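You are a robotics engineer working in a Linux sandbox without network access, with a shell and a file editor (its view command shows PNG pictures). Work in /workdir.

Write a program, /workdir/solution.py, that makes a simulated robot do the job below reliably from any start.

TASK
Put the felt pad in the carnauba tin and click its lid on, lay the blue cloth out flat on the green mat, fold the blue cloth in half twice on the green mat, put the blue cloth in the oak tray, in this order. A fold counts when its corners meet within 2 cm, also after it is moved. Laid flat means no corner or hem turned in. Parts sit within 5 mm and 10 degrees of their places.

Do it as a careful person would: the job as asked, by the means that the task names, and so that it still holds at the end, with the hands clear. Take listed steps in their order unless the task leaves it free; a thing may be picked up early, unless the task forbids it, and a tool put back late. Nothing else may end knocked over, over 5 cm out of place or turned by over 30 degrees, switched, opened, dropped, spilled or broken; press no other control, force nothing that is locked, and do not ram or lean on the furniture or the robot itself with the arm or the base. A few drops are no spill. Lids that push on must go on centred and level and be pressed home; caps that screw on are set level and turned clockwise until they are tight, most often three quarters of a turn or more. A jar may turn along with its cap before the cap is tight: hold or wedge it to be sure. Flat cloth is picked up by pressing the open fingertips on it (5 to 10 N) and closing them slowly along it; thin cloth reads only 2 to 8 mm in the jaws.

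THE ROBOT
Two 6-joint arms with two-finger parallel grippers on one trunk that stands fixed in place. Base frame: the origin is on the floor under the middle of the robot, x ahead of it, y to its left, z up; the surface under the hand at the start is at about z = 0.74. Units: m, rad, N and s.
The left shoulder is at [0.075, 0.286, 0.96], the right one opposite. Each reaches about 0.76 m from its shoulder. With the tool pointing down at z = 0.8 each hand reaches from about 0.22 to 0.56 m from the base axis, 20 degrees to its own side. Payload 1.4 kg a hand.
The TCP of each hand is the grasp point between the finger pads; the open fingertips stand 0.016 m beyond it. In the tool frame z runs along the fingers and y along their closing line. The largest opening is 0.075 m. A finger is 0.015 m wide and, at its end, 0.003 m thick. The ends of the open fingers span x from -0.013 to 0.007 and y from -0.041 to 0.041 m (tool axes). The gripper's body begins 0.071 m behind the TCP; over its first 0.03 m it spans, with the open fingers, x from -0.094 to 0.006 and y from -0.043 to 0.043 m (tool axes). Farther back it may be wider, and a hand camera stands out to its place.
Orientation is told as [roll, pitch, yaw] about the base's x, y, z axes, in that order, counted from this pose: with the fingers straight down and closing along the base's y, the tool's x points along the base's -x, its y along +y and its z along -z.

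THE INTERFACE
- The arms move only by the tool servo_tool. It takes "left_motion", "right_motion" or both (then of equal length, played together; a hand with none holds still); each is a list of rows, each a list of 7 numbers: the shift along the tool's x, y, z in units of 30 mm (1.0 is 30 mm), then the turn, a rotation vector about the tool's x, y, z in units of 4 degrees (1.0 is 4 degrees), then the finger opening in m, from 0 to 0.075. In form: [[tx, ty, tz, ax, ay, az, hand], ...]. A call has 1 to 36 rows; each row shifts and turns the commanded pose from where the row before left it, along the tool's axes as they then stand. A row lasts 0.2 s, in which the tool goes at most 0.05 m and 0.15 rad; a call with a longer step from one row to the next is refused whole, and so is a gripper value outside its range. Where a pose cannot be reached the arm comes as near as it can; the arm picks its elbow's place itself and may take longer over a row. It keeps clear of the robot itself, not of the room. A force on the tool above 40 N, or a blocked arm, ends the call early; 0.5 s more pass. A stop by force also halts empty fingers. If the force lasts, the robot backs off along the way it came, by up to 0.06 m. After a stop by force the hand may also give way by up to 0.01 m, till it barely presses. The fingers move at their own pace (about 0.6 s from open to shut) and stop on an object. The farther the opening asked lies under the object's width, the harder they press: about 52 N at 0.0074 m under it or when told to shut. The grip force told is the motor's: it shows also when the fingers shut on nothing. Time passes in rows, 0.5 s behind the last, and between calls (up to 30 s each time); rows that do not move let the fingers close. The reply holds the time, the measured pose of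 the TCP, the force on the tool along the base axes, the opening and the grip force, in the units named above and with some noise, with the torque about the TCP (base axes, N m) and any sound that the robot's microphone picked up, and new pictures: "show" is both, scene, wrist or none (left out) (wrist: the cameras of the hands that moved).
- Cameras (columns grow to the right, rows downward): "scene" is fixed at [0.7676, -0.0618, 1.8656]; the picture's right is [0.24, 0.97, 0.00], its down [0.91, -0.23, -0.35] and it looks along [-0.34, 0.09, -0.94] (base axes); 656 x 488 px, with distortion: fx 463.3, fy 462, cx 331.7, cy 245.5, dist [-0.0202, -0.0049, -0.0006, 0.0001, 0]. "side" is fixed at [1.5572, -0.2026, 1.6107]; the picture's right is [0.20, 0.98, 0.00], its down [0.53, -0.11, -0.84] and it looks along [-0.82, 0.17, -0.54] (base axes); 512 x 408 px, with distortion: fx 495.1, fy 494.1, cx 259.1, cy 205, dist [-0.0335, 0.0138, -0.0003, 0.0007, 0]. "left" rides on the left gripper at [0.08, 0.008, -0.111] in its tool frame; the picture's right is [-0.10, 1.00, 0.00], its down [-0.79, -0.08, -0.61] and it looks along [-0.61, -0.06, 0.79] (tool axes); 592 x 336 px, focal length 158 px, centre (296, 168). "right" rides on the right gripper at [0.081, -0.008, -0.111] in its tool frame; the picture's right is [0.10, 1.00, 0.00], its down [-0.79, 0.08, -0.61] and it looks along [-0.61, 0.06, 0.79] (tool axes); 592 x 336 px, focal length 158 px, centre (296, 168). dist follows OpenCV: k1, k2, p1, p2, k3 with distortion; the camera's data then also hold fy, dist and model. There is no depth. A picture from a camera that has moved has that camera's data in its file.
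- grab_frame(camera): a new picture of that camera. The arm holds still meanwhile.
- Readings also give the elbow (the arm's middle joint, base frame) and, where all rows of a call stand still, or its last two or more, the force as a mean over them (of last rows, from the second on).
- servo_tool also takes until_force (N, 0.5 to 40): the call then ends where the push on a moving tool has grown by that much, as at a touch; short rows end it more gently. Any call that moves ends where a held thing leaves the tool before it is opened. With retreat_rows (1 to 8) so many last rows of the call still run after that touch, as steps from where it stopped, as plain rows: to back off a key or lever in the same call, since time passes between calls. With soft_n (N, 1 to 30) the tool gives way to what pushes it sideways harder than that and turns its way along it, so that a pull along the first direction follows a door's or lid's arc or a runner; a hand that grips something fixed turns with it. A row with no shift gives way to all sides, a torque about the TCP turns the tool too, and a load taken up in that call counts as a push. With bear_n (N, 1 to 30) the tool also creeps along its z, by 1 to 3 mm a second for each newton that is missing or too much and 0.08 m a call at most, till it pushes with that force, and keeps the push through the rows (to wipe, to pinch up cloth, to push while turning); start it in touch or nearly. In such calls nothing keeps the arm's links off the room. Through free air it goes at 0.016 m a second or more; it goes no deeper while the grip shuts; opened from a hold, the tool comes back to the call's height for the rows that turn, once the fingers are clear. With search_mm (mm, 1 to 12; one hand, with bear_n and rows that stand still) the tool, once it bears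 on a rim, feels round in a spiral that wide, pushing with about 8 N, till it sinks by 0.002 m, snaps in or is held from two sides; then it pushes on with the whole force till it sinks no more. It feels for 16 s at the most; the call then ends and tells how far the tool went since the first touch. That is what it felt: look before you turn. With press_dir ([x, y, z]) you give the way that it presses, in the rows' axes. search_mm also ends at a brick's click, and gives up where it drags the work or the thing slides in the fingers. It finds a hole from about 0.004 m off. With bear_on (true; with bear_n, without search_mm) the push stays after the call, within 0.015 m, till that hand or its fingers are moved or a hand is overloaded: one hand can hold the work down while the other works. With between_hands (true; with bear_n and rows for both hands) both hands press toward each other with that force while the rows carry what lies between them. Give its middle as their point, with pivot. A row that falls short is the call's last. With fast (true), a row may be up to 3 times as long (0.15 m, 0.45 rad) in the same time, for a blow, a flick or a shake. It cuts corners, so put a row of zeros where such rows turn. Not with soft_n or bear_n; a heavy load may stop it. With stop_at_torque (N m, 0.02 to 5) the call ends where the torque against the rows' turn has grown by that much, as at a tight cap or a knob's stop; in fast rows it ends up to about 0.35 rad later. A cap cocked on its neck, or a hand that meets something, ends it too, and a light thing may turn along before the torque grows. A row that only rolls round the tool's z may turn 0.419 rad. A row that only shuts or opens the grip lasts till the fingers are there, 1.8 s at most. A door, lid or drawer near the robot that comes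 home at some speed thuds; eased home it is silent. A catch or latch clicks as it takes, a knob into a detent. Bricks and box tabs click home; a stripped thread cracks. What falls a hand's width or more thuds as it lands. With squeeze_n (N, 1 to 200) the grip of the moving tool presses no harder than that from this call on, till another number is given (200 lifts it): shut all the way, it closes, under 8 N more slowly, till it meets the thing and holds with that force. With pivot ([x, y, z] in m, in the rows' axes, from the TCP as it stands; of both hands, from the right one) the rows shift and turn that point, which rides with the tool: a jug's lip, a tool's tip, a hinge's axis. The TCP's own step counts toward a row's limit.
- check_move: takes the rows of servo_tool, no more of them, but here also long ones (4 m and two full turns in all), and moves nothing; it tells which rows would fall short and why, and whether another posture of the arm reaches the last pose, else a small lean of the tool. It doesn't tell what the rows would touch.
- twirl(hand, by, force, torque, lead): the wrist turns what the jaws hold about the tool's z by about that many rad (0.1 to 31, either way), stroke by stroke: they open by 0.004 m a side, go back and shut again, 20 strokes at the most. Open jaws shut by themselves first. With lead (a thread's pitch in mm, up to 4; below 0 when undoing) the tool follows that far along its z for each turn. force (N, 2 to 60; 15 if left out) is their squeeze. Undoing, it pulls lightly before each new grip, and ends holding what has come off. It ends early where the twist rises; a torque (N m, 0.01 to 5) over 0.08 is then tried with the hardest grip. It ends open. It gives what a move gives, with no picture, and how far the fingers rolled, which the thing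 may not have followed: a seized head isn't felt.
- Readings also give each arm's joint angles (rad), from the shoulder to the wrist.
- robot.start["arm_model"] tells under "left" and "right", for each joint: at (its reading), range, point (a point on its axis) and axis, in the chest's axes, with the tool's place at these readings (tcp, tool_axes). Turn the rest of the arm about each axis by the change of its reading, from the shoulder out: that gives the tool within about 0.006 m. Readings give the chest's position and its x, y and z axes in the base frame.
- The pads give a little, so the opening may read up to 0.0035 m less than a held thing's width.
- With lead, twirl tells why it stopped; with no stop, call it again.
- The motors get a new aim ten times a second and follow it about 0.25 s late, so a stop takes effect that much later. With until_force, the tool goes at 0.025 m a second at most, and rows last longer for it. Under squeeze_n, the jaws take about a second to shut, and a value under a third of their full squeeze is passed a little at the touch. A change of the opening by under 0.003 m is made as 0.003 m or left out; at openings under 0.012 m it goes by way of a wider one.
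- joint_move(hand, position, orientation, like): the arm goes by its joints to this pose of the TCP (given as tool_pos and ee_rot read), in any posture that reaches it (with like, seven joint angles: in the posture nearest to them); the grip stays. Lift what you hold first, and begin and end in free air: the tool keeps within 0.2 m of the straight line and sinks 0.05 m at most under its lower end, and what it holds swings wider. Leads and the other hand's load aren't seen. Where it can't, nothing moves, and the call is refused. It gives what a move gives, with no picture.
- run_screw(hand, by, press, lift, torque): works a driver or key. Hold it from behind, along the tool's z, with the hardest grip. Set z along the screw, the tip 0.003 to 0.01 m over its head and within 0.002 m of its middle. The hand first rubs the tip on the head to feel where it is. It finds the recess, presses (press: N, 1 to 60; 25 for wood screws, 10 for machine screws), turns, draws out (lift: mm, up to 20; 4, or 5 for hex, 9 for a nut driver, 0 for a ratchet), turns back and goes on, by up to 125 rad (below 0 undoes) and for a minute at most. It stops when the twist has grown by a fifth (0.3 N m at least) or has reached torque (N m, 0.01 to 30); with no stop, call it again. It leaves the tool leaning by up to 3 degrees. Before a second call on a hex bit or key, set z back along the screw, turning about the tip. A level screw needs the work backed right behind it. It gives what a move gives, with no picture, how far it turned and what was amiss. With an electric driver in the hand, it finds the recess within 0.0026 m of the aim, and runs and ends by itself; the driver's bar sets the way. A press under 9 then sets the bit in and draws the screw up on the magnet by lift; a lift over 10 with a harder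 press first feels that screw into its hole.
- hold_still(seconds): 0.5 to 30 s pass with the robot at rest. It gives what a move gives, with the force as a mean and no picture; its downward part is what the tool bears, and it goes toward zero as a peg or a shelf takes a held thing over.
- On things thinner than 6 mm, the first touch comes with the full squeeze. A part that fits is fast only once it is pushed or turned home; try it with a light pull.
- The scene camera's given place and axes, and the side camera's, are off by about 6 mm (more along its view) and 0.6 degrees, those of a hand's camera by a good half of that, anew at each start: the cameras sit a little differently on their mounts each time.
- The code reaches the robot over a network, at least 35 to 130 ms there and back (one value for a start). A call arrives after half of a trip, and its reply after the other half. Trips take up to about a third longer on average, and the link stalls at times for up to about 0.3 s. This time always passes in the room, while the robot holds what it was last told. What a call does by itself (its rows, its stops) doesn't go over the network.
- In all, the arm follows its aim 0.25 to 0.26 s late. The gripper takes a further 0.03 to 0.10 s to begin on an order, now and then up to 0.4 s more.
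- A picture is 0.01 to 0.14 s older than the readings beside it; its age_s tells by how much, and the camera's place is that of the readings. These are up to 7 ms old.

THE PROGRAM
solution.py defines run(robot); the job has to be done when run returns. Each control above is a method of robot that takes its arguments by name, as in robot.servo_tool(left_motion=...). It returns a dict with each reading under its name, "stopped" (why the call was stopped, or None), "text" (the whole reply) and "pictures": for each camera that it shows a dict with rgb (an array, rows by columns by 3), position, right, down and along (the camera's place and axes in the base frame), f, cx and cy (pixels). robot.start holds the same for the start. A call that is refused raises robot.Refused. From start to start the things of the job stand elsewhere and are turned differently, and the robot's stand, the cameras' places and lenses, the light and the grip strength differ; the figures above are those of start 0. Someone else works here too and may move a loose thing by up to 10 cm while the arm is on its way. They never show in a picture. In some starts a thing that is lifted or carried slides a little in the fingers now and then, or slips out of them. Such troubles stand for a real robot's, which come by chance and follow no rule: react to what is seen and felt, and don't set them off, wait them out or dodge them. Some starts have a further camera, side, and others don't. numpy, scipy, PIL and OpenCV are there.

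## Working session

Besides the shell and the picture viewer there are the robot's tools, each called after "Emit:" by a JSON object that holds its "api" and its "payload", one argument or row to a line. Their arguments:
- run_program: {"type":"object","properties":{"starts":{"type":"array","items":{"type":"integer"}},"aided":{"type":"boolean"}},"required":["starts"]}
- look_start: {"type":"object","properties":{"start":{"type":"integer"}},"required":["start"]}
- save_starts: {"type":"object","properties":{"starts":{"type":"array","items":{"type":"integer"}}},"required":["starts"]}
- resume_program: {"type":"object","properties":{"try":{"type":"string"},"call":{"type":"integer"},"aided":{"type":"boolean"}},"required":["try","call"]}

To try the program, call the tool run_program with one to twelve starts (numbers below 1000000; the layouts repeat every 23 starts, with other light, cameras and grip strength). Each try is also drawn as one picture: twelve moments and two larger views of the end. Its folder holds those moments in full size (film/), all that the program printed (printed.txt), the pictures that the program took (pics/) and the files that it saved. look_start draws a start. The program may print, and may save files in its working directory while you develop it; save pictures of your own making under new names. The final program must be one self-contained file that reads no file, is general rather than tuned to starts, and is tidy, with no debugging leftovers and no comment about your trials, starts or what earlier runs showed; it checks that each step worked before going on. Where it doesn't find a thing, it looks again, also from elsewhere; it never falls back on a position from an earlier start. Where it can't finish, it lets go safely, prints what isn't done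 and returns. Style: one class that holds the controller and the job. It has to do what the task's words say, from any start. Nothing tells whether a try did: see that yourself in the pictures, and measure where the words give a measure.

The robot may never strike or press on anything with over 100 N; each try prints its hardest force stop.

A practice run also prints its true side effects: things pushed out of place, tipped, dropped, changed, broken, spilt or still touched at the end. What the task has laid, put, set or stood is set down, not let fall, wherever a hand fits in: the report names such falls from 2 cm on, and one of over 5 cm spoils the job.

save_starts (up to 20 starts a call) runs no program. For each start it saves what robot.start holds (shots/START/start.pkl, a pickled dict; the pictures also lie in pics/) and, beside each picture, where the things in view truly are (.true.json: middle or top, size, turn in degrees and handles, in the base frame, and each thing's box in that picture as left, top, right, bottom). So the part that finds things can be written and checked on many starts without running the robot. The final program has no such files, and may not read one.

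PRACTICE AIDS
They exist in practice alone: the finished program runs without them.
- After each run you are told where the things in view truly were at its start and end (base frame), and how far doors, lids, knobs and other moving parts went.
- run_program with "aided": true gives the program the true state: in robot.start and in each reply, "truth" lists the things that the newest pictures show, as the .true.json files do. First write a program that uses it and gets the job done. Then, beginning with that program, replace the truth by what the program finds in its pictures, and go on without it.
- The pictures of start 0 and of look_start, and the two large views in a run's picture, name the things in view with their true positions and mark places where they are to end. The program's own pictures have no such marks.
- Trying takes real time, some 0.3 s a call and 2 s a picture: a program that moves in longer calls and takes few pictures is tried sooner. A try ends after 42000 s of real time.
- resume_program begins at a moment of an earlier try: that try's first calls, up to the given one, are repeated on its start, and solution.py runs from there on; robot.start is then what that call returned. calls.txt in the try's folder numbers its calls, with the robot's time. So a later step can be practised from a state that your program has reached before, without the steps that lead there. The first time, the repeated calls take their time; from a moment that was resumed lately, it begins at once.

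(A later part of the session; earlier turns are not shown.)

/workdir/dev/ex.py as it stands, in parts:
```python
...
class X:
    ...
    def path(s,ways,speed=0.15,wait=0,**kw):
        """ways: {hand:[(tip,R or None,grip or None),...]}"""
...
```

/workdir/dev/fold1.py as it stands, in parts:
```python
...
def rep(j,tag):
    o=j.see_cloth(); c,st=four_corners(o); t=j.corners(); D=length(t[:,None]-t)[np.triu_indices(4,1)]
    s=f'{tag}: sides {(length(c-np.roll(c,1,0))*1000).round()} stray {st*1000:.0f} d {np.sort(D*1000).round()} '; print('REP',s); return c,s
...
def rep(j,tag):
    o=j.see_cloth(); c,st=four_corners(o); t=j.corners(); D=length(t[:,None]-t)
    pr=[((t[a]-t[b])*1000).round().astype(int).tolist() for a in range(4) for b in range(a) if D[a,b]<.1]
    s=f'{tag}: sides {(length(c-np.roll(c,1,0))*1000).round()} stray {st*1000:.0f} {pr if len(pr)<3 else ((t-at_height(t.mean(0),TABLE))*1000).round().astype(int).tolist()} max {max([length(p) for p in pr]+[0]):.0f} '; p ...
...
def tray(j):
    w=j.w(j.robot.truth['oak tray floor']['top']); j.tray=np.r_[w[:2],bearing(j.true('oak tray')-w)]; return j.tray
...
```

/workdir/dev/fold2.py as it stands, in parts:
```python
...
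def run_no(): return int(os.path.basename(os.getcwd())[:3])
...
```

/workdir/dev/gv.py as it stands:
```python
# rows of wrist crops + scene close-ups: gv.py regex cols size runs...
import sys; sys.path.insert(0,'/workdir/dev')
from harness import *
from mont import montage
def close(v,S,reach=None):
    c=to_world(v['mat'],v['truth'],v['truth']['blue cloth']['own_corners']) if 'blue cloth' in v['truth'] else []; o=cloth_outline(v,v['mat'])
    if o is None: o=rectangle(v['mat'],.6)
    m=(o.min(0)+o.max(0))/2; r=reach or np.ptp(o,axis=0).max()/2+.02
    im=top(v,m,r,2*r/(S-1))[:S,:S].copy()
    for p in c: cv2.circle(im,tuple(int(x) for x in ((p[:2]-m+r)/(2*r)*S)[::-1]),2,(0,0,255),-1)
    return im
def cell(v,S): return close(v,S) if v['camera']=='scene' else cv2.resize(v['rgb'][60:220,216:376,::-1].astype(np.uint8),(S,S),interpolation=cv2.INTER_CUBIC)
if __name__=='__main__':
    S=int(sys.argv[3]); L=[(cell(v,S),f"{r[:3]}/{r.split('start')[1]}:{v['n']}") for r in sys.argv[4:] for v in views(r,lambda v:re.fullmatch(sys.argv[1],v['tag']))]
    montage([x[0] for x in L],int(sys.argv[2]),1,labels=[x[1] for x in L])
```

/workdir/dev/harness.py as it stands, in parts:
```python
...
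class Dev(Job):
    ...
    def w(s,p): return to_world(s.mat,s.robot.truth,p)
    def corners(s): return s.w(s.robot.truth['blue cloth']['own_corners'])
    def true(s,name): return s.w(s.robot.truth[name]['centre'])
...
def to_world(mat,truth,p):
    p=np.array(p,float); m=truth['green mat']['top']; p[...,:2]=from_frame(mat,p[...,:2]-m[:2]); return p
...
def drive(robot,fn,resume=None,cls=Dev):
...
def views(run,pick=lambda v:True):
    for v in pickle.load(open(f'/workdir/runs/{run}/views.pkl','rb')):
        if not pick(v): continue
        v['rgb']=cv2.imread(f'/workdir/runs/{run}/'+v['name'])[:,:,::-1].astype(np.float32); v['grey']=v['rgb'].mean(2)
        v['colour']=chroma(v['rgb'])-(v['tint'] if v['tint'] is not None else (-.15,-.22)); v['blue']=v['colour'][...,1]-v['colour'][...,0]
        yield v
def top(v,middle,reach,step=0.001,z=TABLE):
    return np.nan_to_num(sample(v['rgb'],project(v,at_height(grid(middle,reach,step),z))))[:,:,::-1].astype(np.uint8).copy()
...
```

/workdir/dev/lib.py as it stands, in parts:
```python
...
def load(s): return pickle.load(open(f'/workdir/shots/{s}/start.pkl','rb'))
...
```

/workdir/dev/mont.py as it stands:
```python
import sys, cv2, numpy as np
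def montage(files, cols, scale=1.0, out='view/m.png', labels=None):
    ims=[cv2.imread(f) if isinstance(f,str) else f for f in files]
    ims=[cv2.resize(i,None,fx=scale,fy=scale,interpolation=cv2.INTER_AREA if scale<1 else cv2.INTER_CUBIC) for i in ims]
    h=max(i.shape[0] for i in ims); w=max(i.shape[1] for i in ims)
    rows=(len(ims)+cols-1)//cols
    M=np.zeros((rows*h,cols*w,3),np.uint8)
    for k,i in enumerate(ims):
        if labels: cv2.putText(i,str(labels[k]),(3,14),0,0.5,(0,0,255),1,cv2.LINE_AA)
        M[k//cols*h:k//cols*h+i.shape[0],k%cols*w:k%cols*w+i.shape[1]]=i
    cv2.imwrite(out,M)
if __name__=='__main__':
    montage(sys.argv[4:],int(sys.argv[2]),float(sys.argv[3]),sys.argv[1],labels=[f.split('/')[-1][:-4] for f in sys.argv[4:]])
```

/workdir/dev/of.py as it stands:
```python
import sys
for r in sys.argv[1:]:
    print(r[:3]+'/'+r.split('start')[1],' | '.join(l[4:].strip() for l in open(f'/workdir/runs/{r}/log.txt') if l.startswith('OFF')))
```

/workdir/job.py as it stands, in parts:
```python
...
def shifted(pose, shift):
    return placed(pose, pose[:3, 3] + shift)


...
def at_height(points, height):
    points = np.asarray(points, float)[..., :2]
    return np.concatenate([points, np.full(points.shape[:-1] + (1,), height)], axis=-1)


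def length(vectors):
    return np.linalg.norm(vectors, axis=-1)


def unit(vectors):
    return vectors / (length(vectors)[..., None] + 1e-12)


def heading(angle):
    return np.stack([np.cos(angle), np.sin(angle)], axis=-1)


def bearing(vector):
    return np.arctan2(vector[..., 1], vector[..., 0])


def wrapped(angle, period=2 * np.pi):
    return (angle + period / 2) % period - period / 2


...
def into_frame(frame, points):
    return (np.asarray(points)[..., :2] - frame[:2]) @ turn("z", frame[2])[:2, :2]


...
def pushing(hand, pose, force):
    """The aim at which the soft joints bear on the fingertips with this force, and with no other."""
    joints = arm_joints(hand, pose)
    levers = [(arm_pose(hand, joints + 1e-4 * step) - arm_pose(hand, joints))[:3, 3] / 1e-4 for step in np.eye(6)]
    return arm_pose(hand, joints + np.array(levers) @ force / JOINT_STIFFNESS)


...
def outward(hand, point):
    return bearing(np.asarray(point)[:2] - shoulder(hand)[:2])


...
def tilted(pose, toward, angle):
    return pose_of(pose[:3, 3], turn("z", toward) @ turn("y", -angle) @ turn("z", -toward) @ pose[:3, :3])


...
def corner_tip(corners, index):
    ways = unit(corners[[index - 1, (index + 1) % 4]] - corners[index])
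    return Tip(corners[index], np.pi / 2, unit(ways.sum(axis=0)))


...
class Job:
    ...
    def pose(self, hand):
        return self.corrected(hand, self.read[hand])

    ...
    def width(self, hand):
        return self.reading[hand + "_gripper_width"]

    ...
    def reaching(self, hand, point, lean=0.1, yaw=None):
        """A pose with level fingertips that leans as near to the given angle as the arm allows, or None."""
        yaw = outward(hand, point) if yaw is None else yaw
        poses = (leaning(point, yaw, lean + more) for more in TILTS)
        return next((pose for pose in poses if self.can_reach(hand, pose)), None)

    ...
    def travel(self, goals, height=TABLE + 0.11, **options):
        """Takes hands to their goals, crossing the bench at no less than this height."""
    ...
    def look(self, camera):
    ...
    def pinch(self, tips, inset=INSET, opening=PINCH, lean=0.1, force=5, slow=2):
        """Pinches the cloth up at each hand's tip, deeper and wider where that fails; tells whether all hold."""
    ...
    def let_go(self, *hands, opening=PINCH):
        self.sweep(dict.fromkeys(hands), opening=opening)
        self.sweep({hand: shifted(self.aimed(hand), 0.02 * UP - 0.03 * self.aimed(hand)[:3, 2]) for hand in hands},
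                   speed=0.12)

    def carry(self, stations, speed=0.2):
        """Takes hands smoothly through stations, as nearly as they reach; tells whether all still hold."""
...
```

Emit:
{"api": "resume_program", "payload": {
  "try": "053_start0",
  "call": 139,
  "aided": true
}}

```text
start 0: the program ran to its end; ended at 296 s after 19 calls; force stops 0; side effects: none; picture: runs/056_start0/film.png
truly, at the start (base frame, m): felt pad middle [0.379, -0.412, 0.757], turned 95.0 degrees; carnauba tin lid middle [0.506, -0.334, 0.765], turned 5.0 degrees; blue cloth middle [0.497, 0.381, 0.759], its own corners [[0.464, 0.439, 0.741], [0.408, 0.352, 0.753], [0.602, 0.358, 0.741], [0.563, 0.501, 0.741]], 25% lying open; green mat top [0.47, 0.02, 0.74], turned -90.0 degrees; oak tray top [0.355, -0.394, 0.748], turned 95.0 degrees; oak tray middle [0.397, -0.39, 0.756], turned 95.0 degrees; carnauba wax tin middle [0.515, -0.429, 0.769], turned 95.0 degrees
truly, at the end (base frame, m): felt pad middle [0.516, -0.429, 0.777], turned 100.0 degrees; carnauba tin lid middle [0.506, -0.334, 0.765], turned 5.0 degrees; blue cloth middle [0.44, 0.017, 0.744], its own corners [[0.52, 0.091, 0.749], [0.512, 0.093, 0.749], [0.512, 0.098, 0.741], [0.52, 0.096, 0.745]], 27% lying open; green mat top [0.47, 0.02, 0.74], turned -90.0 degrees; oak tray top [0.355, -0.394, 0.748], turned 95.0 degrees; oak tray middle [0.397, -0.39, 0.756], turned 95.0 degrees; carnauba wax tin middle [0.515, -0.429, 0.769], turned 95.0 degrees
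 real 130 cpu 1
```

```bash
cd /workdir; R=$(cd runs; ls -d 05[4-6]_*); python3 dev/of.py $R; python3 dev/gv.py 'one|over|two|see_cloth' 6 220 $R
```

```text
054/0 fed [35, -33] | w 7.8 3.7 | drop 145 116 142 145 | free [[8,-6,8],[-13,3,6],[0,2,1],[6,0,5]] 24
055/0 w 4.0 3.0 | drop 122 115 123 121 | free [[4,-1,6],[-2,-2,10],[-4,1,1],[2,3,4]] 10
056/0 w 3.7 3.4 | drop 138 124 137 139 | free [[4,-4,9],[-4,-1,9],[-4,4,1],[4,1,5]] 13
```

View /workdir/view/m.png

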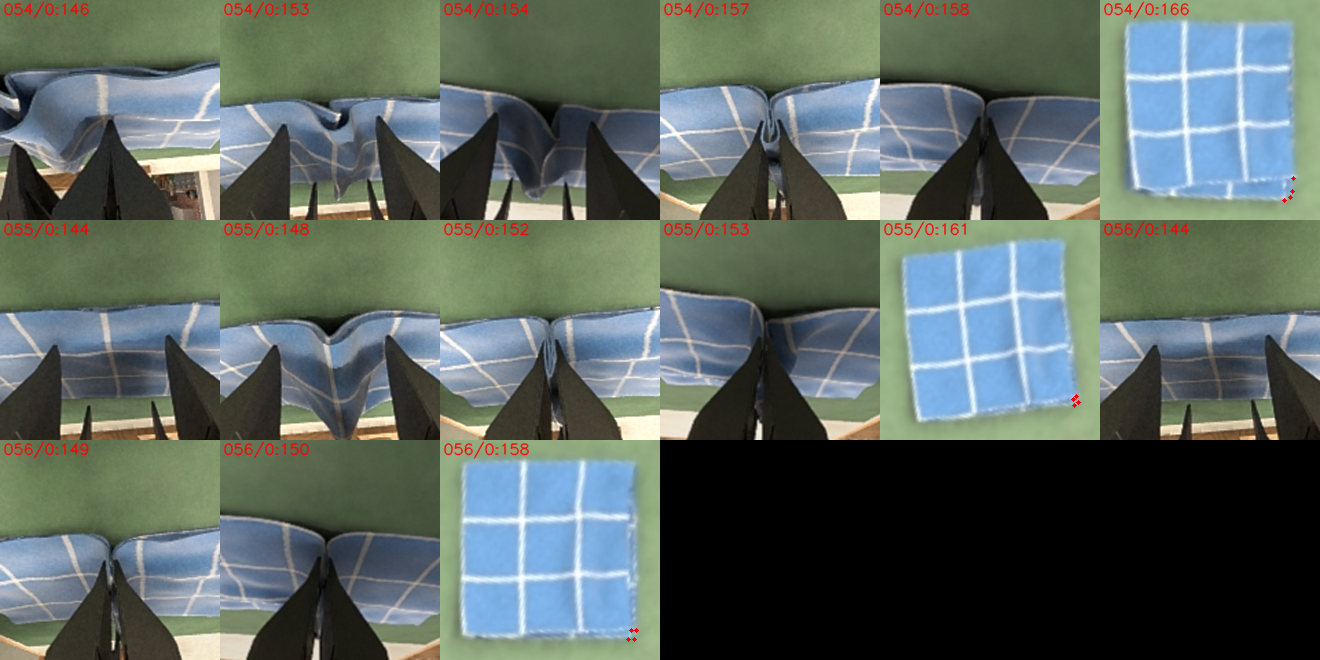

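```bash
cd /workdir && cat dev/lib.py | head -30; python3 - <<'E'
import json,glob,numpy as np
for s in range(23):
    T={}
    for f in glob.glob(f'shots/{s}/pics/*.true.json'):
        d=json.load(open(f)); d=d if isinstance(d,list) else d.get('things',d)
        for t in d: T[t['name']+(' floor' if t['name']=='oak tray' and 'top' in t else '')]=t
    w=np.array(T['oak tray floor']['top'][:2]); c=np.array(T['oak tray']['centre'][:2]); a=np.degrees(np.arctan2(*(c-w)[::-1]))
    print(s,'mat',T['green mat']['top'][:2],'well',w.round(2),'ledge %.0f'%a)
E
```

```text
import pickle, json, numpy as np, cv2, os, sys
sys.path.insert(0,'/workdir/dev'); sys.path.insert(0,'/workdir')
from mont import montage
def load(s): return pickle.load(open(f'/workdir/shots/{s}/start.pkl','rb'))
def truth(s):
    out={}
    for c in ('scene','side','left','right'):
        f=f'/workdir/shots/{s}/pics/000_{c}.true.json'
        if os.path.exists(f):
            for t in json.load(open(f))['things']:
                out[t['name']+(' floor' if t['name']=='oak tray' and 'top' in t else '')]=t
    return out
def loadpic(png):
    d=json.load(open(png[:-4]+'.json')); d['rgb']=cv2.imread(png)[:,:,::-1].copy(); return d
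def project(p,P):
    P=np.asarray(P,float); R=np.array([p['right'],p['down'],p['along']])
    c=(P-np.array(p['position']))@R.T
    x=c[...,0]/c[...,2]; y=c[...,1]/c[...,2]
    if p.get('dist') is not None:
        k1,k2,p1,p2,k3=p['dist']; r=x*x+y*y; g=1+k1*r+k2*r*r+k3*r**3
        x,y=x*g+2*p1*x*y+p2*(r+2*x*x), y*g+p1*(r+2*y*y)+2*p2*x*y
    return np.stack([p['cx']+p['f']*x,p['cy']+p.get('fy',p['f'])*y],-1)
def ortho(p,cx,cy,hx,hy,res=0.001,z=0.74):
    # rows: +x downward, cols: +y to the right
    xs=cx+np.arange(-hx,hx,res); ys=cy+np.arange(-hy,hy,res)
    X,Y=np.meshgrid(xs,ys,indexing='ij')
    uv=project(p,np.stack([X,Y,np.full_like(X,z)],-1)).astype(np.float32)
    return cv2.remap(np.asarray(p['rgb'])[:,:,::-1],uv[...,0],uv[...,1],cv2.INTER_CUBIC)
0 mat [0.47, 0.02] well [ 0.36 -0.39] ledge 5
1 mat [0.52, -0.13] well [ 0.5  -0.48] ledge -130
2 mat [0.42, -0.18] well [ 0.39 -0.52] ledge 117
3 mat [0.42, -0.18] well [ 0.43 -0.51] ledge -104
4 mat [0.52, -0.03] well [ 0.48 -0.31] ledge 57
5 mat [0.52, -0.13] well [ 0.48 -0.47] ledge -111
6 mat [0.47, 0.02] well [ 0.42 -0.29] ledge -3
7 mat [0.47, -0.08] well [ 0.42 -0.45] ledge 1
8 mat [0.47, -0.03] well [ 0.47 -0.39] ledge -95
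9 mat [0.42, -0.13] well [ 0.34 -0.44] ledge 34
10 mat [0.47, -0.13] well [ 0.42 -0.37] ledge -54
11 mat [0.47, 0.02] well [ 0.43 -0.23] ledge -22
12 mat [0.42, -0.08] well [ 0.35 -0.35] ledge 57
13 mat [0.42, -0.13] well [ 0.35 -0.4 ] ledge -110
14 mat [0.52, 0.02] well [ 0.46 -0.44] ledge 78
15 mat [0.52, -0.03] well [ 0.51 -0.42] ledge 60
16 mat [0.57, -0.13] well [ 0.59 -0.34] ledge -153
17 mat [0.47, -0.08] well [ 0.49 -0.39] ledge 68
18 mat [0.47, -0.13] well [ 0.49 -0.49] ledge 106
19 mat [0.52, -0.13] well [ 0.57 -0.45] ledge 145
20 mat [0.52, -0.18] well [ 0.5 -0.4] ledge -98
21 mat [0.52, -0.08] well [ 0.53 -0.32] ledge -111
22 mat [0.52, -0.08] well [ 0.47 -0.35] ledge -62
```

```bash
cd /workdir && cat >> dev/fold2.py <<'E'
def sq(j,tag):
    c,_=rep(j,tag); t=j.corners(); k=length(c-t.mean(0)[:2]).argmax(); c=np.roll(c,-k,0); f=np.r_[t.mean(0)[:2],bearing(c[2]-c[0])-np.pi/4]
    print('OFF',tag,str((np.c_[into_frame(f,t),t[:,2]-t[:,2].min()]*1000).round().astype(int).tolist()).replace(' ',''),'%.0f'%(length(t[:,None]-t).max()*1000)); return c
def steer(j,middle,goal,angle,force=5):
    yaw=outward('right',(middle+goal)/2)-angle/2
    poses=[j.reaching("right",at_height(middle+part*(goal-middle),TABLE+0.006),yaw=yaw+part*angle) for part in np.linspace(0,1,20)]
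    j.travel({"right":shifted(poses[0],0.025*UP)},opening=OPEN); j.go("right",poses[0],pushing("right",poses[0],-force*UP),rows=2)
    j.go("right",*(pushing("right",pose,-force*UP) for pose in poses),speed=0.08,rest=1); j.go("right",shifted(j.pose("right"),0.04*UP))
def tow(j,c,goal,inset=.025,opening=.05,high=.048,force=5,slow=10):
    tip=corner_tip(c,0); j.pinch({'right':tip},inset,opening,.1,force,slow); print('OFF w',j.width('right')); j.look('right','two'); g=j.grips['right']; d=goal-c.mean(0); D=length(d)
    way=[{'right':shifted(g,at_height(far*unit(d),h))} for far,h in ((.015,high),(.15,high),(D-.06,.035),(D,.016))]
    j.carry(way[:2],.08); j.look('right','two'); j.carry(way[2:],.08); j.look('right','two'); j.let_go('right')
E
cat > solution.py <<'E'
import sys; sys.path.insert(0,'/workdir/dev')
from fold2 import *
k=run_no()-57
def exp(j):
    c=sq(j,'f2'); tray(j); t=j.tray[2]+np.pi/4
    steer(j,c.mean(0),j.tray[:2]+.31*heading(t),wrapped(t-bearing(c[2]-c[0]))); c=sq(j,'slid')
    if k==0:
        steer(j,c.mean(0),np.array([.44,0]),1.3,3); c=sq(j,'turned'); steer(j,c.mean(0),j.tray[:2]+.31*heading(t),wrapped(t-bearing(c[2]-c[0])),3); c=sq(j,'back')
    tow(j,c,j.tray[:2],*[(),(.035,.072),(.018,.04,.06)][k]); sq(j,'tray')
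def run(robot): drive(robot,exp,resume=('056_start0',158))
E
```

```text
(no output)
```

Emit:
{"api": "resume_program", "payload": {
  "try": "056_start0",
  "call": 158,
  "aided": true
}}

```text
start 0: the program ran to its end; ended at 377 s after 34 calls; force stops 0; side effects: none; picture: runs/057_start0/film.png
truly, at the start (base frame, m): felt pad middle [0.379, -0.412, 0.757], turned 95.0 degrees; carnauba tin lid middle [0.506, -0.334, 0.765], turned 5.0 degrees; blue cloth middle [0.497, 0.381, 0.759], its own corners [[0.464, 0.439, 0.741], [0.408, 0.352, 0.753], [0.602, 0.358, 0.741], [0.563, 0.501, 0.741]], 25% lying open; green mat top [0.47, 0.02, 0.74], turned -90.0 degrees; oak tray top [0.355, -0.394, 0.748], turned 95.0 degrees; oak tray middle [0.397, -0.39, 0.756], turned 95.0 degrees; carnauba wax tin middle [0.515, -0.429, 0.769], turned 95.0 degrees
truly, at the end (base frame, m): felt pad middle [0.516, -0.429, 0.777], turned 100.0 degrees; carnauba tin lid middle [0.496, -0.375, 0.765], turned 45.0 degrees; blue cloth middle [0.347, -0.39, 0.753], its own corners [[0.409, -0.298, 0.755], [0.399, -0.3, 0.756], [0.401, -0.29, 0.749], [0.406, -0.294, 0.753]], 25% lying open; green mat top [0.47, 0.02, 0.74], turned -90.0 degrees; oak tray top [0.355, -0.394, 0.748], turned 95.0 degrees; oak tray middle [0.397, -0.39, 0.756], turned 95.0 degrees; carnauba wax tin middle [0.515, -0.429, 0.769], turned 95.0 degrees
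 real 261 cpu 1
```

Emit:
{"api": "resume_program", "payload": {
  "try": "056_start0",
  "call": 158,
  "aided": true
}}

```text
start 0: the program ran to its end; ended at 345 s after 22 calls; force stops 0; side effects: none; picture: runs/058_start0/film.png
truly, at the start (base frame, m): felt pad middle [0.379, -0.412, 0.757], turned 95.0 degrees; carnauba tin lid middle [0.506, -0.334, 0.765], turned 5.0 degrees; blue cloth middle [0.497, 0.381, 0.759], its own corners [[0.464, 0.439, 0.741], [0.408, 0.352, 0.753], [0.602, 0.358, 0.741], [0.563, 0.501, 0.741]], 25% lying open; green mat top [0.47, 0.02, 0.74], turned -90.0 degrees; oak tray top [0.355, -0.394, 0.748], turned 95.0 degrees; oak tray middle [0.397, -0.39, 0.756], turned 95.0 degrees; carnauba wax tin middle [0.515, -0.429, 0.769], turned 95.0 degrees
truly, at the end (base frame, m): felt pad middle [0.516, -0.429, 0.777], turned 100.0 degrees; carnauba tin lid middle [0.499, -0.361, 0.765], turned 36.0 degrees; blue cloth middle [0.348, -0.39, 0.756], its own corners [[0.421, -0.308, 0.755], [0.406, -0.309, 0.756], [0.406, -0.288, 0.749], [0.413, -0.295, 0.753]], 24% lying open; green mat top [0.47, 0.02, 0.74], turned -90.0 degrees; oak tray top [0.355, -0.394, 0.748], turned 95.0 degrees; oak tray middle [0.397, -0.39, 0.756], turned 95.0 degrees; carnauba wax tin middle [0.515, -0.429, 0.769], turned 95.0 degrees
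 real 180 cpu 1
```

Emit:
{"api": "resume_program", "payload": {
  "try": "056_start0",
  "call": 158,
  "aided": true
}}

```text
start 0: the program ran to its end; ended at 341 s after 24 calls; force stops 0; side effects: none; picture: runs/059_start0/film.png
truly, at the start (base frame, m): felt pad middle [0.379, -0.412, 0.757], turned 95.0 degrees; carnauba tin lid middle [0.506, -0.334, 0.765], turned 5.0 degrees; blue cloth middle [0.497, 0.381, 0.759], its own corners [[0.464, 0.439, 0.741], [0.408, 0.352, 0.753], [0.602, 0.358, 0.741], [0.563, 0.501, 0.741]], 25% lying open; green mat top [0.47, 0.02, 0.74], turned -90.0 degrees; oak tray top [0.355, -0.394, 0.748], turned 95.0 degrees; oak tray middle [0.397, -0.39, 0.756], turned 95.0 degrees; carnauba wax tin middle [0.515, -0.429, 0.769], turned 95.0 degrees
truly, at the end (base frame, m): felt pad middle [0.516, -0.429, 0.777], turned 100.0 degrees; carnauba tin lid middle [0.496, -0.37, 0.765], turned 46.0 degrees; blue cloth middle [0.352, -0.39, 0.753], its own corners [[0.421, -0.305, 0.755], [0.411, -0.306, 0.756], [0.41, -0.291, 0.749], [0.416, -0.295, 0.754]], 26% lying open; green mat top [0.47, 0.02, 0.74], turned -90.0 degrees; oak tray top [0.355, -0.394, 0.748], turned 95.0 degrees; oak tray middle [0.397, -0.39, 0.756], turned 95.0 degrees; carnauba wax tin middle [0.515, -0.429, 0.769], turned 95.0 degrees
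 real 113 cpu 1
```

```bash
cd /workdir; R=$(cd runs; ls -d 05[7-9]_*); python3 dev/of.py $R; python3 dev/gv.py 'one|over|two|see_cloth' 7 190 $R
```

```text
057/0 f2 [[4,-3,8],[-4,-2,8],[-4,3,0],[4,2,4]] 13 | slid [[4,-3,8],[-4,-2,8],[-4,4,0],[4,2,4]] 13 | turned [[4,-3,7],[-4,-2,8],[-3,4,0],[4,1,4]] 12 | back [[3,-3,8],[-4,-2,8],[-4,4,0],[4,2,4]] 13 | w 0.0046 | tray [[4,-4,6],[-6,-3,7],[-1,6,0],[3,1,4]] 13
058/0 f2 [[4,-3,8],[-4,-2,8],[-4,3,0],[4,2,4]] 13 | slid [[4,-3,8],[-4,-2,8],[-3,4,0],[3,2,4]] 13 | w 0.0063 | tray [[8,-10,6],[-7,-8,7],[-3,13,0],[2,5,4]] 26
059/0 f2 [[4,-3,8],[-4,-2,8],[-4,3,0],[4,2,4]] 13 | slid [[4,-4,8],[-4,-2,8],[-4,4,0],[4,1,4]] 13 | w 0.0034 | tray [[5,-7,6],[-5,-6,7],[-3,9,0],[2,4,5]] 19
```

View /workdir/view/m.png

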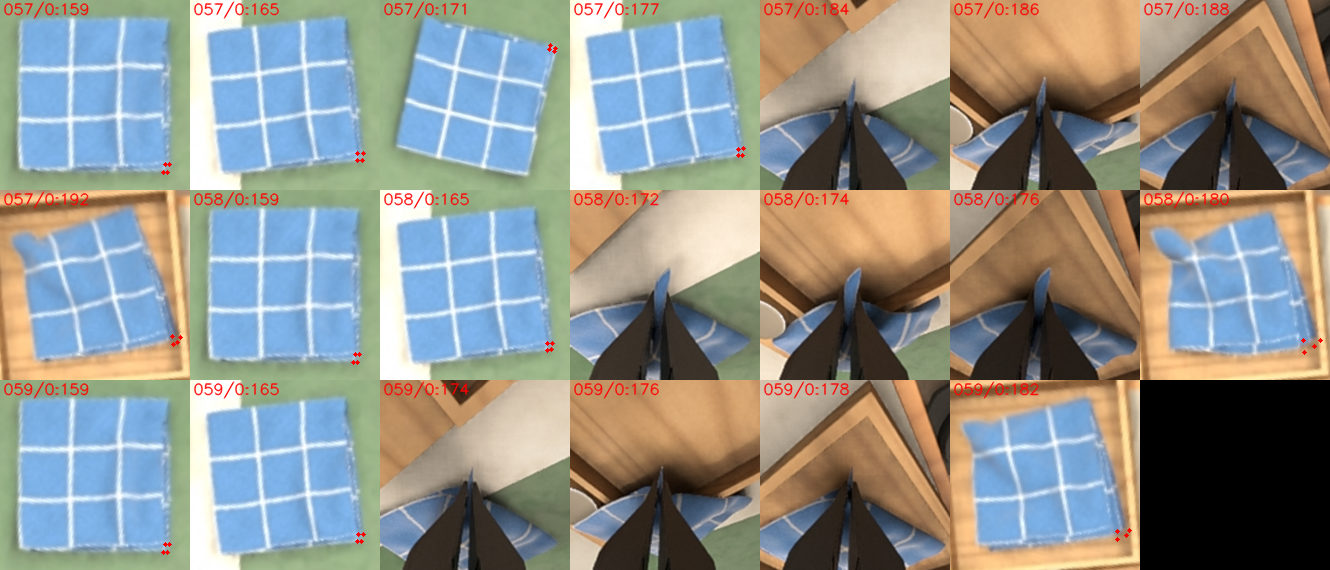

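```bash
cd /workdir && cat >> dev/fold2.py <<'E'
def tow2(j,c,tip,goal,inset,opening,high=.044,force=4,slow=10,tilt=0.):
    a=bearing(tip.inward); o=outward('right',(tip.place+goal)/2); tip=tip._replace(yaw=o+wrapped(a+np.pi/2-o,np.pi))
    j.pinch({'right':tip},inset,opening,0.,force,slow); print('OFF w',j.width('right')); j.look('right','two'); g=j.grips['right']; d=goal-c.mean(0); D=length(d)
    way=[{'right':tilted(shifted(g,at_height(far*unit(d),h)),a,tilt)} for far,h in ((.015,high),(.15,high),(D-.06,.035),(D,.018))]
    j.carry(way[:2],.08); j.look('right','two'); j.carry(way[2:],.08); j.look('right','two'); j.let_go('right',opening=.024)
E
cat > solution.py <<'E'
import sys; sys.path.insert(0,'/workdir/dev')
from fold2 import *
k=run_no()-60
def exp(j):
    c=sq(j,'f2'); tray(j); t=j.tray[2]+np.pi/4
    if k<2: tow2(j,c,corner_tip(c,0),j.tray[:2],*[(.012,.04),(.028,.044)][k])
    else:
        t+=np.pi/4; steer(j,c.mean(0),j.tray[:2]+.23*heading(t),wrapped(t-bearing(c[1]-c[0])),3); c=sq(j,'slid'); p=(c[0]+c[3])/2
        tow2(j,c,Tip(p,3.14,unit(c.mean(0)-p)),j.tray[:2],*[(.012,.044),(.012,.072)][k-2],tilt=.3)
    sq(j,'tray')
def run(robot): drive(robot,exp,resume=('059_start0',165))
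E
```

```text
(no output)
```

Emit:
{"api": "resume_program", "payload": {
  "try": "059_start0",
  "call": 165,
  "aided": true
}}

```text
start 0: the program ran to its end; ended at 341 s after 16 calls; force stops 0; side effects: none; picture: runs/060_start0/film.png
truly, at the start (base frame, m): felt pad middle [0.379, -0.412, 0.757], turned 95.0 degrees; carnauba tin lid middle [0.506, -0.334, 0.765], turned 5.0 degrees; blue cloth middle [0.497, 0.381, 0.759], its own corners [[0.464, 0.439, 0.741], [0.408, 0.352, 0.753], [0.602, 0.358, 0.741], [0.563, 0.501, 0.741]], 25% lying open; green mat top [0.47, 0.02, 0.74], turned -90.0 degrees; oak tray top [0.355, -0.394, 0.748], turned 95.0 degrees; oak tray middle [0.397, -0.39, 0.756], turned 95.0 degrees; carnauba wax tin middle [0.515, -0.429, 0.769], turned 95.0 degrees
truly, at the end (base frame, m): felt pad middle [0.516, -0.429, 0.777], turned 100.0 degrees; carnauba tin lid middle [0.502, -0.344, 0.765], turned 24.0 degrees; blue cloth middle [0.334, -0.391, 0.752], its own corners [[0.391, -0.301, 0.756], [0.385, -0.301, 0.758], [0.377, -0.288, 0.749], [0.385, -0.289, 0.754]], 26% lying open; green mat top [0.47, 0.02, 0.74], turned -90.0 degrees; oak tray top [0.355, -0.394, 0.748], turned 95.0 degrees; oak tray middle [0.397, -0.39, 0.756], turned 95.0 degrees; carnauba wax tin middle [0.515, -0.429, 0.769], turned 95.0 degrees
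 real 124 cpu 1
```

Emit:
{"api": "resume_program", "payload": {
  "try": "059_start0",
  "call": 165,
  "aided": true
}}

```text
start 0: the program ran to its end; ended at 343 s after 17 calls; force stops 0; side effects: none; picture: runs/061_start0/film.png
truly, at the start (base frame, m): felt pad middle [0.379, -0.412, 0.757], turned 95.0 degrees; carnauba tin lid middle [0.506, -0.334, 0.765], turned 5.0 degrees; blue cloth middle [0.497, 0.381, 0.759], its own corners [[0.464, 0.439, 0.741], [0.408, 0.352, 0.753], [0.602, 0.358, 0.741], [0.563, 0.501, 0.741]], 25% lying open; green mat top [0.47, 0.02, 0.74], turned -90.0 degrees; oak tray top [0.355, -0.394, 0.748], turned 95.0 degrees; oak tray middle [0.397, -0.39, 0.756], turned 95.0 degrees; carnauba wax tin middle [0.515, -0.429, 0.769], turned 95.0 degrees
truly, at the end (base frame, m): felt pad middle [0.516, -0.429, 0.777], turned 100.0 degrees; carnauba tin lid middle [0.504, -0.337, 0.765], turned 8.0 degrees; blue cloth middle [0.354, -0.397, 0.754], its own corners [[0.427, -0.318, 0.756], [0.418, -0.317, 0.757], [0.417, -0.303, 0.749], [0.424, -0.306, 0.754]], 26% lying open; green mat top [0.47, 0.02, 0.74], turned -90.0 degrees; oak tray top [0.355, -0.394, 0.748], turned 95.0 degrees; oak tray middle [0.397, -0.39, 0.756], turned 95.0 degrees; carnauba wax tin middle [0.515, -0.429, 0.769], turned 95.0 degrees
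 real 146 cpu 1
```

Emit:
{"api": "resume_program", "payload": {
  "try": "059_start0",
  "call": 165,
  "aided": true
}}

```text
start 0: the program ran to its end; ended at 358 s after 22 calls; force stops 0; side effects: none; picture: runs/062_start0/film.png
truly, at the start (base frame, m): felt pad middle [0.379, -0.412, 0.757], turned 95.0 degrees; carnauba tin lid middle [0.506, -0.334, 0.765], turned 5.0 degrees; blue cloth middle [0.497, 0.381, 0.759], its own corners [[0.464, 0.439, 0.741], [0.408, 0.352, 0.753], [0.602, 0.358, 0.741], [0.563, 0.501, 0.741]], 25% lying open; green mat top [0.47, 0.02, 0.74], turned -90.0 degrees; oak tray top [0.355, -0.394, 0.748], turned 95.0 degrees; oak tray middle [0.397, -0.39, 0.756], turned 95.0 degrees; carnauba wax tin middle [0.515, -0.429, 0.769], turned 95.0 degrees
truly, at the end (base frame, m): felt pad middle [0.516, -0.429, 0.777], turned 100.0 degrees; carnauba tin lid middle [0.506, -0.334, 0.765], turned 5.0 degrees; blue cloth middle [0.362, -0.394, 0.753], its own corners [[0.294, -0.306, 0.759], [0.305, -0.327, 0.756], [0.282, -0.308, 0.749], [0.285, -0.308, 0.755]], 25% lying open; green mat top [0.47, 0.02, 0.74], turned -90.0 degrees; oak tray top [0.355, -0.394, 0.748], turned 95.0 degrees; oak tray middle [0.397, -0.39, 0.756], turned 95.0 degrees; carnauba wax tin middle [0.515, -0.429, 0.769], turned 95.0 degrees
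 real 127 cpu 1
```

Emit:
{"api": "resume_program", "payload": {
  "try": "059_start0",
  "call": 165,
  "aided": true
}}

```text
start 0: the program ran to its end; ended at 363 s after 22 calls; force stops 0; side effects: none; picture: runs/063_start0/film.png
truly, at the start (base frame, m): felt pad middle [0.379, -0.412, 0.757], turned 95.0 degrees; carnauba tin lid middle [0.506, -0.334, 0.765], turned 5.0 degrees; blue cloth middle [0.497, 0.381, 0.759], its own corners [[0.464, 0.439, 0.741], [0.408, 0.352, 0.753], [0.602, 0.358, 0.741], [0.563, 0.501, 0.741]], 25% lying open; green mat top [0.47, 0.02, 0.74], turned -90.0 degrees; oak tray top [0.355, -0.394, 0.748], turned 95.0 degrees; oak tray middle [0.397, -0.39, 0.756], turned 95.0 degrees; carnauba wax tin middle [0.515, -0.429, 0.769], turned 95.0 degrees
truly, at the end (base frame, m): felt pad middle [0.516, -0.429, 0.777], turned 100.0 degrees; carnauba tin lid middle [0.506, -0.334, 0.765], turned 5.0 degrees; blue cloth middle [0.353, -0.408, 0.753], its own corners [[0.278, -0.327, 0.76], [0.305, -0.339, 0.756], [0.266, -0.329, 0.749], [0.268, -0.33, 0.755]], 25% lying open; green mat top [0.47, 0.02, 0.74], turned -90.0 degrees; oak tray top [0.355, -0.394, 0.748], turned 95.0 degrees; oak tray middle [0.397, -0.39, 0.756], turned 95.0 degrees; carnauba wax tin middle [0.515, -0.429, 0.769], turned 95.0 degrees
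 real 184 cpu 1
```

```bash
cd /workdir; R=$(cd runs; ls -d 06[0-3]_*); python3 dev/of.py $R; python3 dev/gv.py 'one|over|two|see_cloth' 11 130 $R
```

```text
060/0 f2 [[4,-4,8],[-4,-2,8],[-4,4,0],[4,1,4]] 13 | w 0.0032 | tray [[4,-8,7],[-1,-6,9],[-5,9,0],[2,5,5]] 20
061/0 f2 [[4,-4,8],[-4,-2,8],[-4,4,0],[4,1,4]] 13 | w 0.0036 | tray [[4,-8,7],[-4,-5,8],[-3,9,0],[3,5,5]] 19
062/0 f2 [[4,-4,8],[-4,-2,8],[-4,4,0],[4,1,4]] 13 | slid [[4,-4,7],[-4,-2,8],[-4,4,0],[4,1,3]] 13 | w 0.0034 | tray [[6,-2,10],[-14,-14,7],[4,10,0],[4,7,6]] 31
063/0 f2 [[4,-4,8],[-4,-2,8],[-4,4,0],[4,1,4]] 13 | slid [[4,-4,7],[-4,-2,8],[-4,4,0],[4,1,3]] 13 | w 0.0034 | tray [[4,1,11],[-8,-26,7],[2,13,0],[1,11,6]] 41
```

View /workdir/view/m.png

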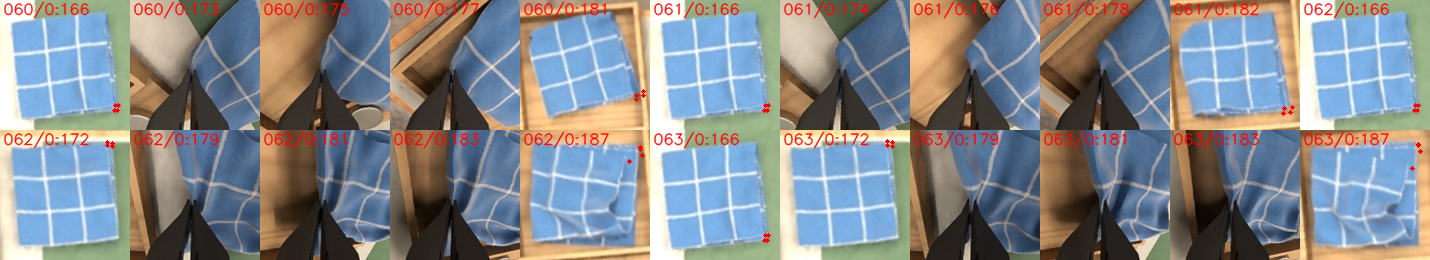

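```bash
cd /workdir && cat > dev/sp.py <<'E'
import sys; sys.path.insert(0,'/workdir/dev')
from harness import *
for r in sys.argv[1:]:
    out=[]
    for v in pickle.load(open(f'runs/{r}/views.pkl','rb')):
        t=np.array(v['truth']['blue cloth']['own_corners']); D=length(t[:,None]-t).max()
        if D<.1: out.append(f"{v['n']}:{D*1000:.0f}{((t[0]+t[1]-t[2]-t[3])*500).round().astype(int).tolist()}".replace(' ',''))
    print(r,*out)
E
python3 dev/sp.py $(cd runs; ls -d 05[7-9]_* 06[01]_*)
```

```text
057_start0 159:13[0,-5,6] 165:13[1,-6,6] 171:12[5,-1,5] 177:13[1,-6,6] 184:14[1,-8,4] 186:15[4,-7,5] 188:13[1,-8,4] 192:13[1,-7,5]
058_start0 159:13[0,-5,6] 165:13[1,-6,6] 172:14[2,-7,4] 174:16[2,-10,4] 176:25[3,-17,4] 180:26[4,-17,5]
059_start0 159:13[0,-5,6] 165:13[0,-6,6] 174:15[1,-10,4] 176:19[6,-9,5] 178:18[3,-13,3] 182:19[3,-13,4]
060_start0 166:13[0,-6,6] 173:13[1,-6,5] 175:12[3,-6,5] 177:21[8,-13,6] 181:20[7,-13,6]
061_start0 166:13[0,-6,6] 174:15[1,-10,5] 176:16[2,-10,4] 178:19[2,-13,5] 182:19[2,-13,5]
```

```bash
cd /workdir && python3 - <<'E'
import sys; sys.path.insert(0,'dev')
from harness import *
from mont import montage
import glob
F=[];L=[]
for r in sorted(os.path.basename(p) for p in glob.glob('runs/00[678]_*')+glob.glob('runs/034_*'))[:24]:
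    v=next(views(r,lambda v:v['camera']=='scene' and v['mat'] is not None),None)
    if v is None: continue
    w=to_world(v['mat'],v['truth'],v['truth']['oak tray']['centre']); F.append(top(v,w,.2,.0017,.76)); L.append(r)
montage(F,6,labels=L)
E
```

```text
(no output)
```

View /workdir/view/m.png

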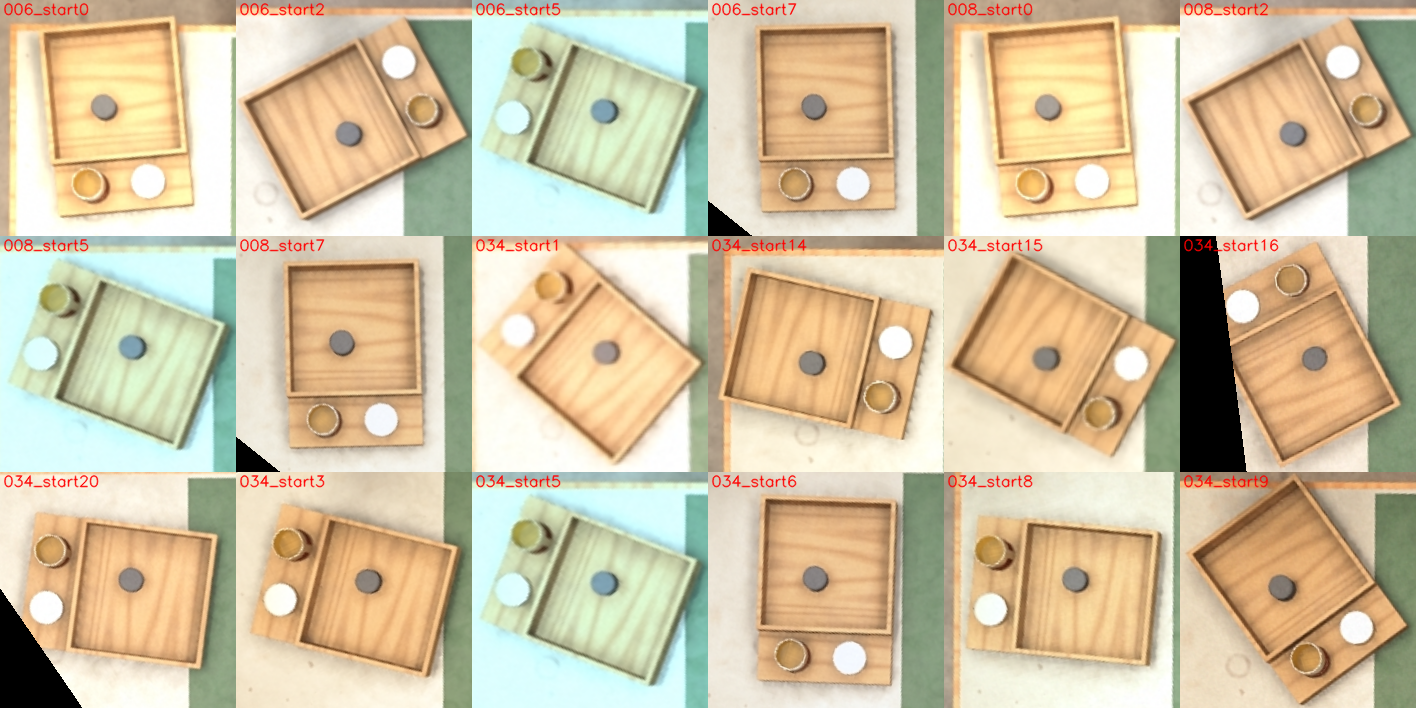

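```bash
cd /workdir && cat runs/012_start0/solution.py; ls -d runs/00[678]_* runs/01[012]_* | tr '\n' ' '
```

```text
import sys; sys.path.insert(0,'/workdir/dev')
from harness import *
def exp(j):
    j.calibrate(); j.park('left'); h='right'; L,N='carnauba tin lid','carnauba wax tin'; V=start_no()//23
    tin,lid=j.true(N),j.true(L)
    def common(a,b):
        for lean in np.arange(0.1,1,.03):
            if all(j.can_reach(h,leaning(at_height(p,z),outward(h,p),lean)) for p in(a,b) for z in(.75,.84)): return lean
    def P(p,z): return leaning(at_height(p,z),outward(h,p),lean)
    lean=common(lid,tin); print('lean',lean)
    for k in range(4):
        j.travel({h:P(lid,.83)},height=.83); j.go(h,P(lid,.778),rest=6); j.look(h,'lid'); old,lid=lid,j.true(L)
        if length(old-lid)<.002: break
    j.settle({h:P(lid,.762)}); j.look(h,'lidlow')
    j.go(h,None,opening=0,squeeze_n=200)
    j.go(h,P(lid,.84)); j.look(h,'heldlid'); print('held',j.true(L)-j.tip(h),j.robot.truth[L]['tilt'])
    if j.width(h)<.05: return 'no lid'
    j.go(h,P(tin,.83)); out=[]
    for ex,ey in ((0,0),(2.5,0),(-2.5,0),(0,2.5),(0,-2.5),(-3,3),(3,-3)):
        j.look(h,'tin2'); tin=j.true(N); inhand=carried(np.linalg.inv(j.pose(h)),j.true(L)); a=outward(h,tin); R=turn('z',a); log=[]
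        def Q(o,z,t=0,tw=0):
            T=leaning(tin+R@[o+ex/1000,ey/1000,.0275+z],a,lean+t); T[:3,:3]=Rotation.from_rotvec(tw*(R@turn('y',-t)@UP)).as_matrix()@T[:3,:3]; return shifted(T,-T[:3,:3]@inhand)
        def rep(tag): j.look(h,tag); log.append(f"{tag} {((j.true(L)-j.true(N))@R*1000).round()} {j.robot.truth[L]['tilt']}/{j.robot.truth[N]['tilt']}")
        F=lambda T,*f: pushing(h,T,R@f)
        if V==0:
            t=.33; j.go(h,Q(-.008,.018,t)); j.settle({h:Q(-.008,.003,t)}); rep('hook'); j.settle({h:Q(.003,.002,t)}); rep('pull')
            j.go(h,Q(.008,-.008),Q(0,-.014),rows=6,rest=1)
        elif V==1:
            t=.2; j.go(h,Q(-.006,.015,t)); j.settle({h:Q(-.006,.003,t)}); j.go(h,F(Q(-.006,0,t),0,0,-3),rows=2); rep('hook')
            j.go(h,*[F(Q(0,-.004,t),2.5,y,-3) for y in(0,1.5,-1.5,1,-1,0)],rows=2); rep('pull')
            j.go(h,F(Q(0,-.008),2,0,-3),F(Q(0,-.009),0,0,-3),rows=5,rest=1)
        else:
            t=.2; j.go(h,Q(-.006,.015,t)); j.settle({h:Q(-.006,.003,t)}); j.go(h,F(Q(-.006,0,t),0,0,-3),rows=2); rep('hook')
            j.go(h,*[F(Q(0,-.004,t,w),1.5,0,-3) for w in(0,.15,-.15,.15,-.15)],rows=2); rep('pull')
            j.go(h,*[F(Q(0,-.008,t*k,w),1.5,0,-3) for k,w in((.6,.15),(.3,-.15),(0,.15))],F(Q(0,-.009),0,0,-3),rows=2,rest=1)
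        rep('end'); print('0',ex,ey,*log,sep=' | ')
        if j.reading.get('heard'): break
        j.go(h,Q(0,.035),speed=.1,rest=1)
def run(robot): drive(robot,exp)
runs/006_start0 runs/006_start2 runs/006_start5 runs/006_start7 runs/007_start0 runs/007_start14 runs/007_start5 runs/007_start7 runs/008_start0 runs/008_start2 runs/008_start5 runs/008_start7 runs/010_start0 runs/010_start2 runs/010_start7 runs/011_start0 runs/011_start23 runs/011_start25 runs/011_start7 runs/012_start0 runs/012_start23 runs/012_start30 runs/012_start46 runs/012_start53 runs/012_start7 
```

```bash
cd /workdir && cat runs/008_start0/solution.py; python3 - <<'E'
import sys; sys.path.insert(0,'dev')
from harness import *
from mont import montage
import glob
F=[];L=[]
for r in ('008_start0','008_start5','008_start2','007_start14'):
    V=list(views(r,lambda v:v['camera']=='right'))
    for t in ('pad','padlow','tin','tinlow','padin','lid','tin2','closed'):
        v=[v for v in V if v['tag']==t]
        F.append(v[0]['rgb'][50:230,206:386,::-1].astype(np.uint8).copy() if v else np.zeros((9,9,3),np.uint8)); L.append(t+(' %.3f'%v[0]['hands']['right'][2,3] if v else ''))
montage(F,8,labels=L)
E
```

```text
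import sys; sys.path.insert(0,'/workdir/dev')
from harness import *
def exp(j):
    j.calibrate(); j.park(); j.look('scene','tray'); h='right'
    pad,tin,lid=[j.true(n) for n in('felt pad','carnauba wax tin','carnauba tin lid')]
    def common(a,b):
        for lean in np.arange(0.1,1,.03):
            if all(j.can_reach(h,leaning(at_height(p,z),outward(h,p),lean)) for p in(a,b) for z in(.75,.84)): return lean
    def P(p,z): return leaning(at_height(p,z),outward(h,p),lean)
    T=lambda n:{k:v for k,v in j.robot.truth[n].items() if k in('centre','tilt','size','top_z')}
    lean=common(pad,tin); print('lean',lean)
    j.travel({h:P(pad,.84)}); j.look(h,'pad'); pad=j.true('felt pad')
    j.go(h,P(pad,.785),opening=.056); j.look(h,'pad'); pad=j.true('felt pad'); j.go(h,P(pad,.78)); j.settle({h:P(pad,.78)})
    j.go(h,P(pad,.759),speed=.08); j.settle({h:P(pad,.759)},.001); j.look(h,'padlow'); print(pad)
    j.go(h,None,opening=0,squeeze_n=15)
    j.go(h,P(pad,.84)); j.look(h,'held'); print(j.true('felt pad')-j.tip(h),T('felt pad'))
    j.go(h,P(tin,.84)); j.look(h,'tin'); tin=j.true('carnauba wax tin'); off=j.true('felt pad')-j.tip(h); print(off)
    j.go(h,P(tin-off,.81)); j.settle({h:P(tin-off,.81)},.001); j.look(h,'tinlow')
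    j.go(h,P(tin-off,.792),until_force=5); j.look(h,'in'); print('in',j.true('felt pad')-tin)
    j.go(h,None,opening=j.width(h)+.012); j.go(h,P(tin-off,.84),speed=.1); j.go(h,None,opening=OPEN); j.look(h,'padin')
    print('pad',j.true('felt pad')-j.true('carnauba wax tin'),T('felt pad'),j.true('carnauba wax tin')-tin)
    lean=common(lid,tin); print('lean',lean)
    j.travel({h:P(lid,.84)}); j.look(h,'lid'); lid=j.true('carnauba tin lid')
    j.go(h,P(lid,.80)); j.look(h,'lid'); lid=j.true('carnauba tin lid'); j.go(h,P(lid,.795)); j.settle({h:P(lid,.795)})
    j.go(h,P(lid,.761),speed=.08); j.settle({h:P(lid,.761)},.001); j.look(h,'lidlow')
    j.go(h,None,opening=0,squeeze_n=30)
    j.go(h,P(lid,.84)); j.look(h,'heldlid'); print(j.true('carnauba tin lid')-j.tip(h),T('carnauba tin lid'))
    j.go(h,P(tin,.84)); j.look(h,'tin2'); j.look('side','tin2'); tin=j.true('carnauba wax tin'); off=j.true('carnauba tin lid')-j.tip(h); print(off)
    j.go(h,P(tin-off,.803)); j.settle({h:P(tin-off,.803)},.001); j.look(h,'tin2low')
    j.go(h,P(tin-off,.77),until_force=6); j.look(h,'on'); print('on',j.true('carnauba tin lid')-tin,T('carnauba tin lid'))
    j.go(h,None,rows=10,bear_n=28,press_dir=(-j.pose(h)[2,:3]).tolist()); print(j.reading['text']); j.look(h,'pressed'); print('pressed',j.true('carnauba tin lid')-tin,T('carnauba tin lid'),[k for k in j.reading if not k.startswith(('left','right'))])
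    j.go(h,None,opening=OPEN); j.go(h,P(tin-off,.84)); j.look(h,'closed'); print('aim off',j.aimed(h)[:3,3]-j.tip(h)); print('closed',j.true('carnauba tin lid')-tin,T('carnauba tin lid'))
    j.park(); j.look('scene','end')
def run(robot): drive(robot,exp)
```

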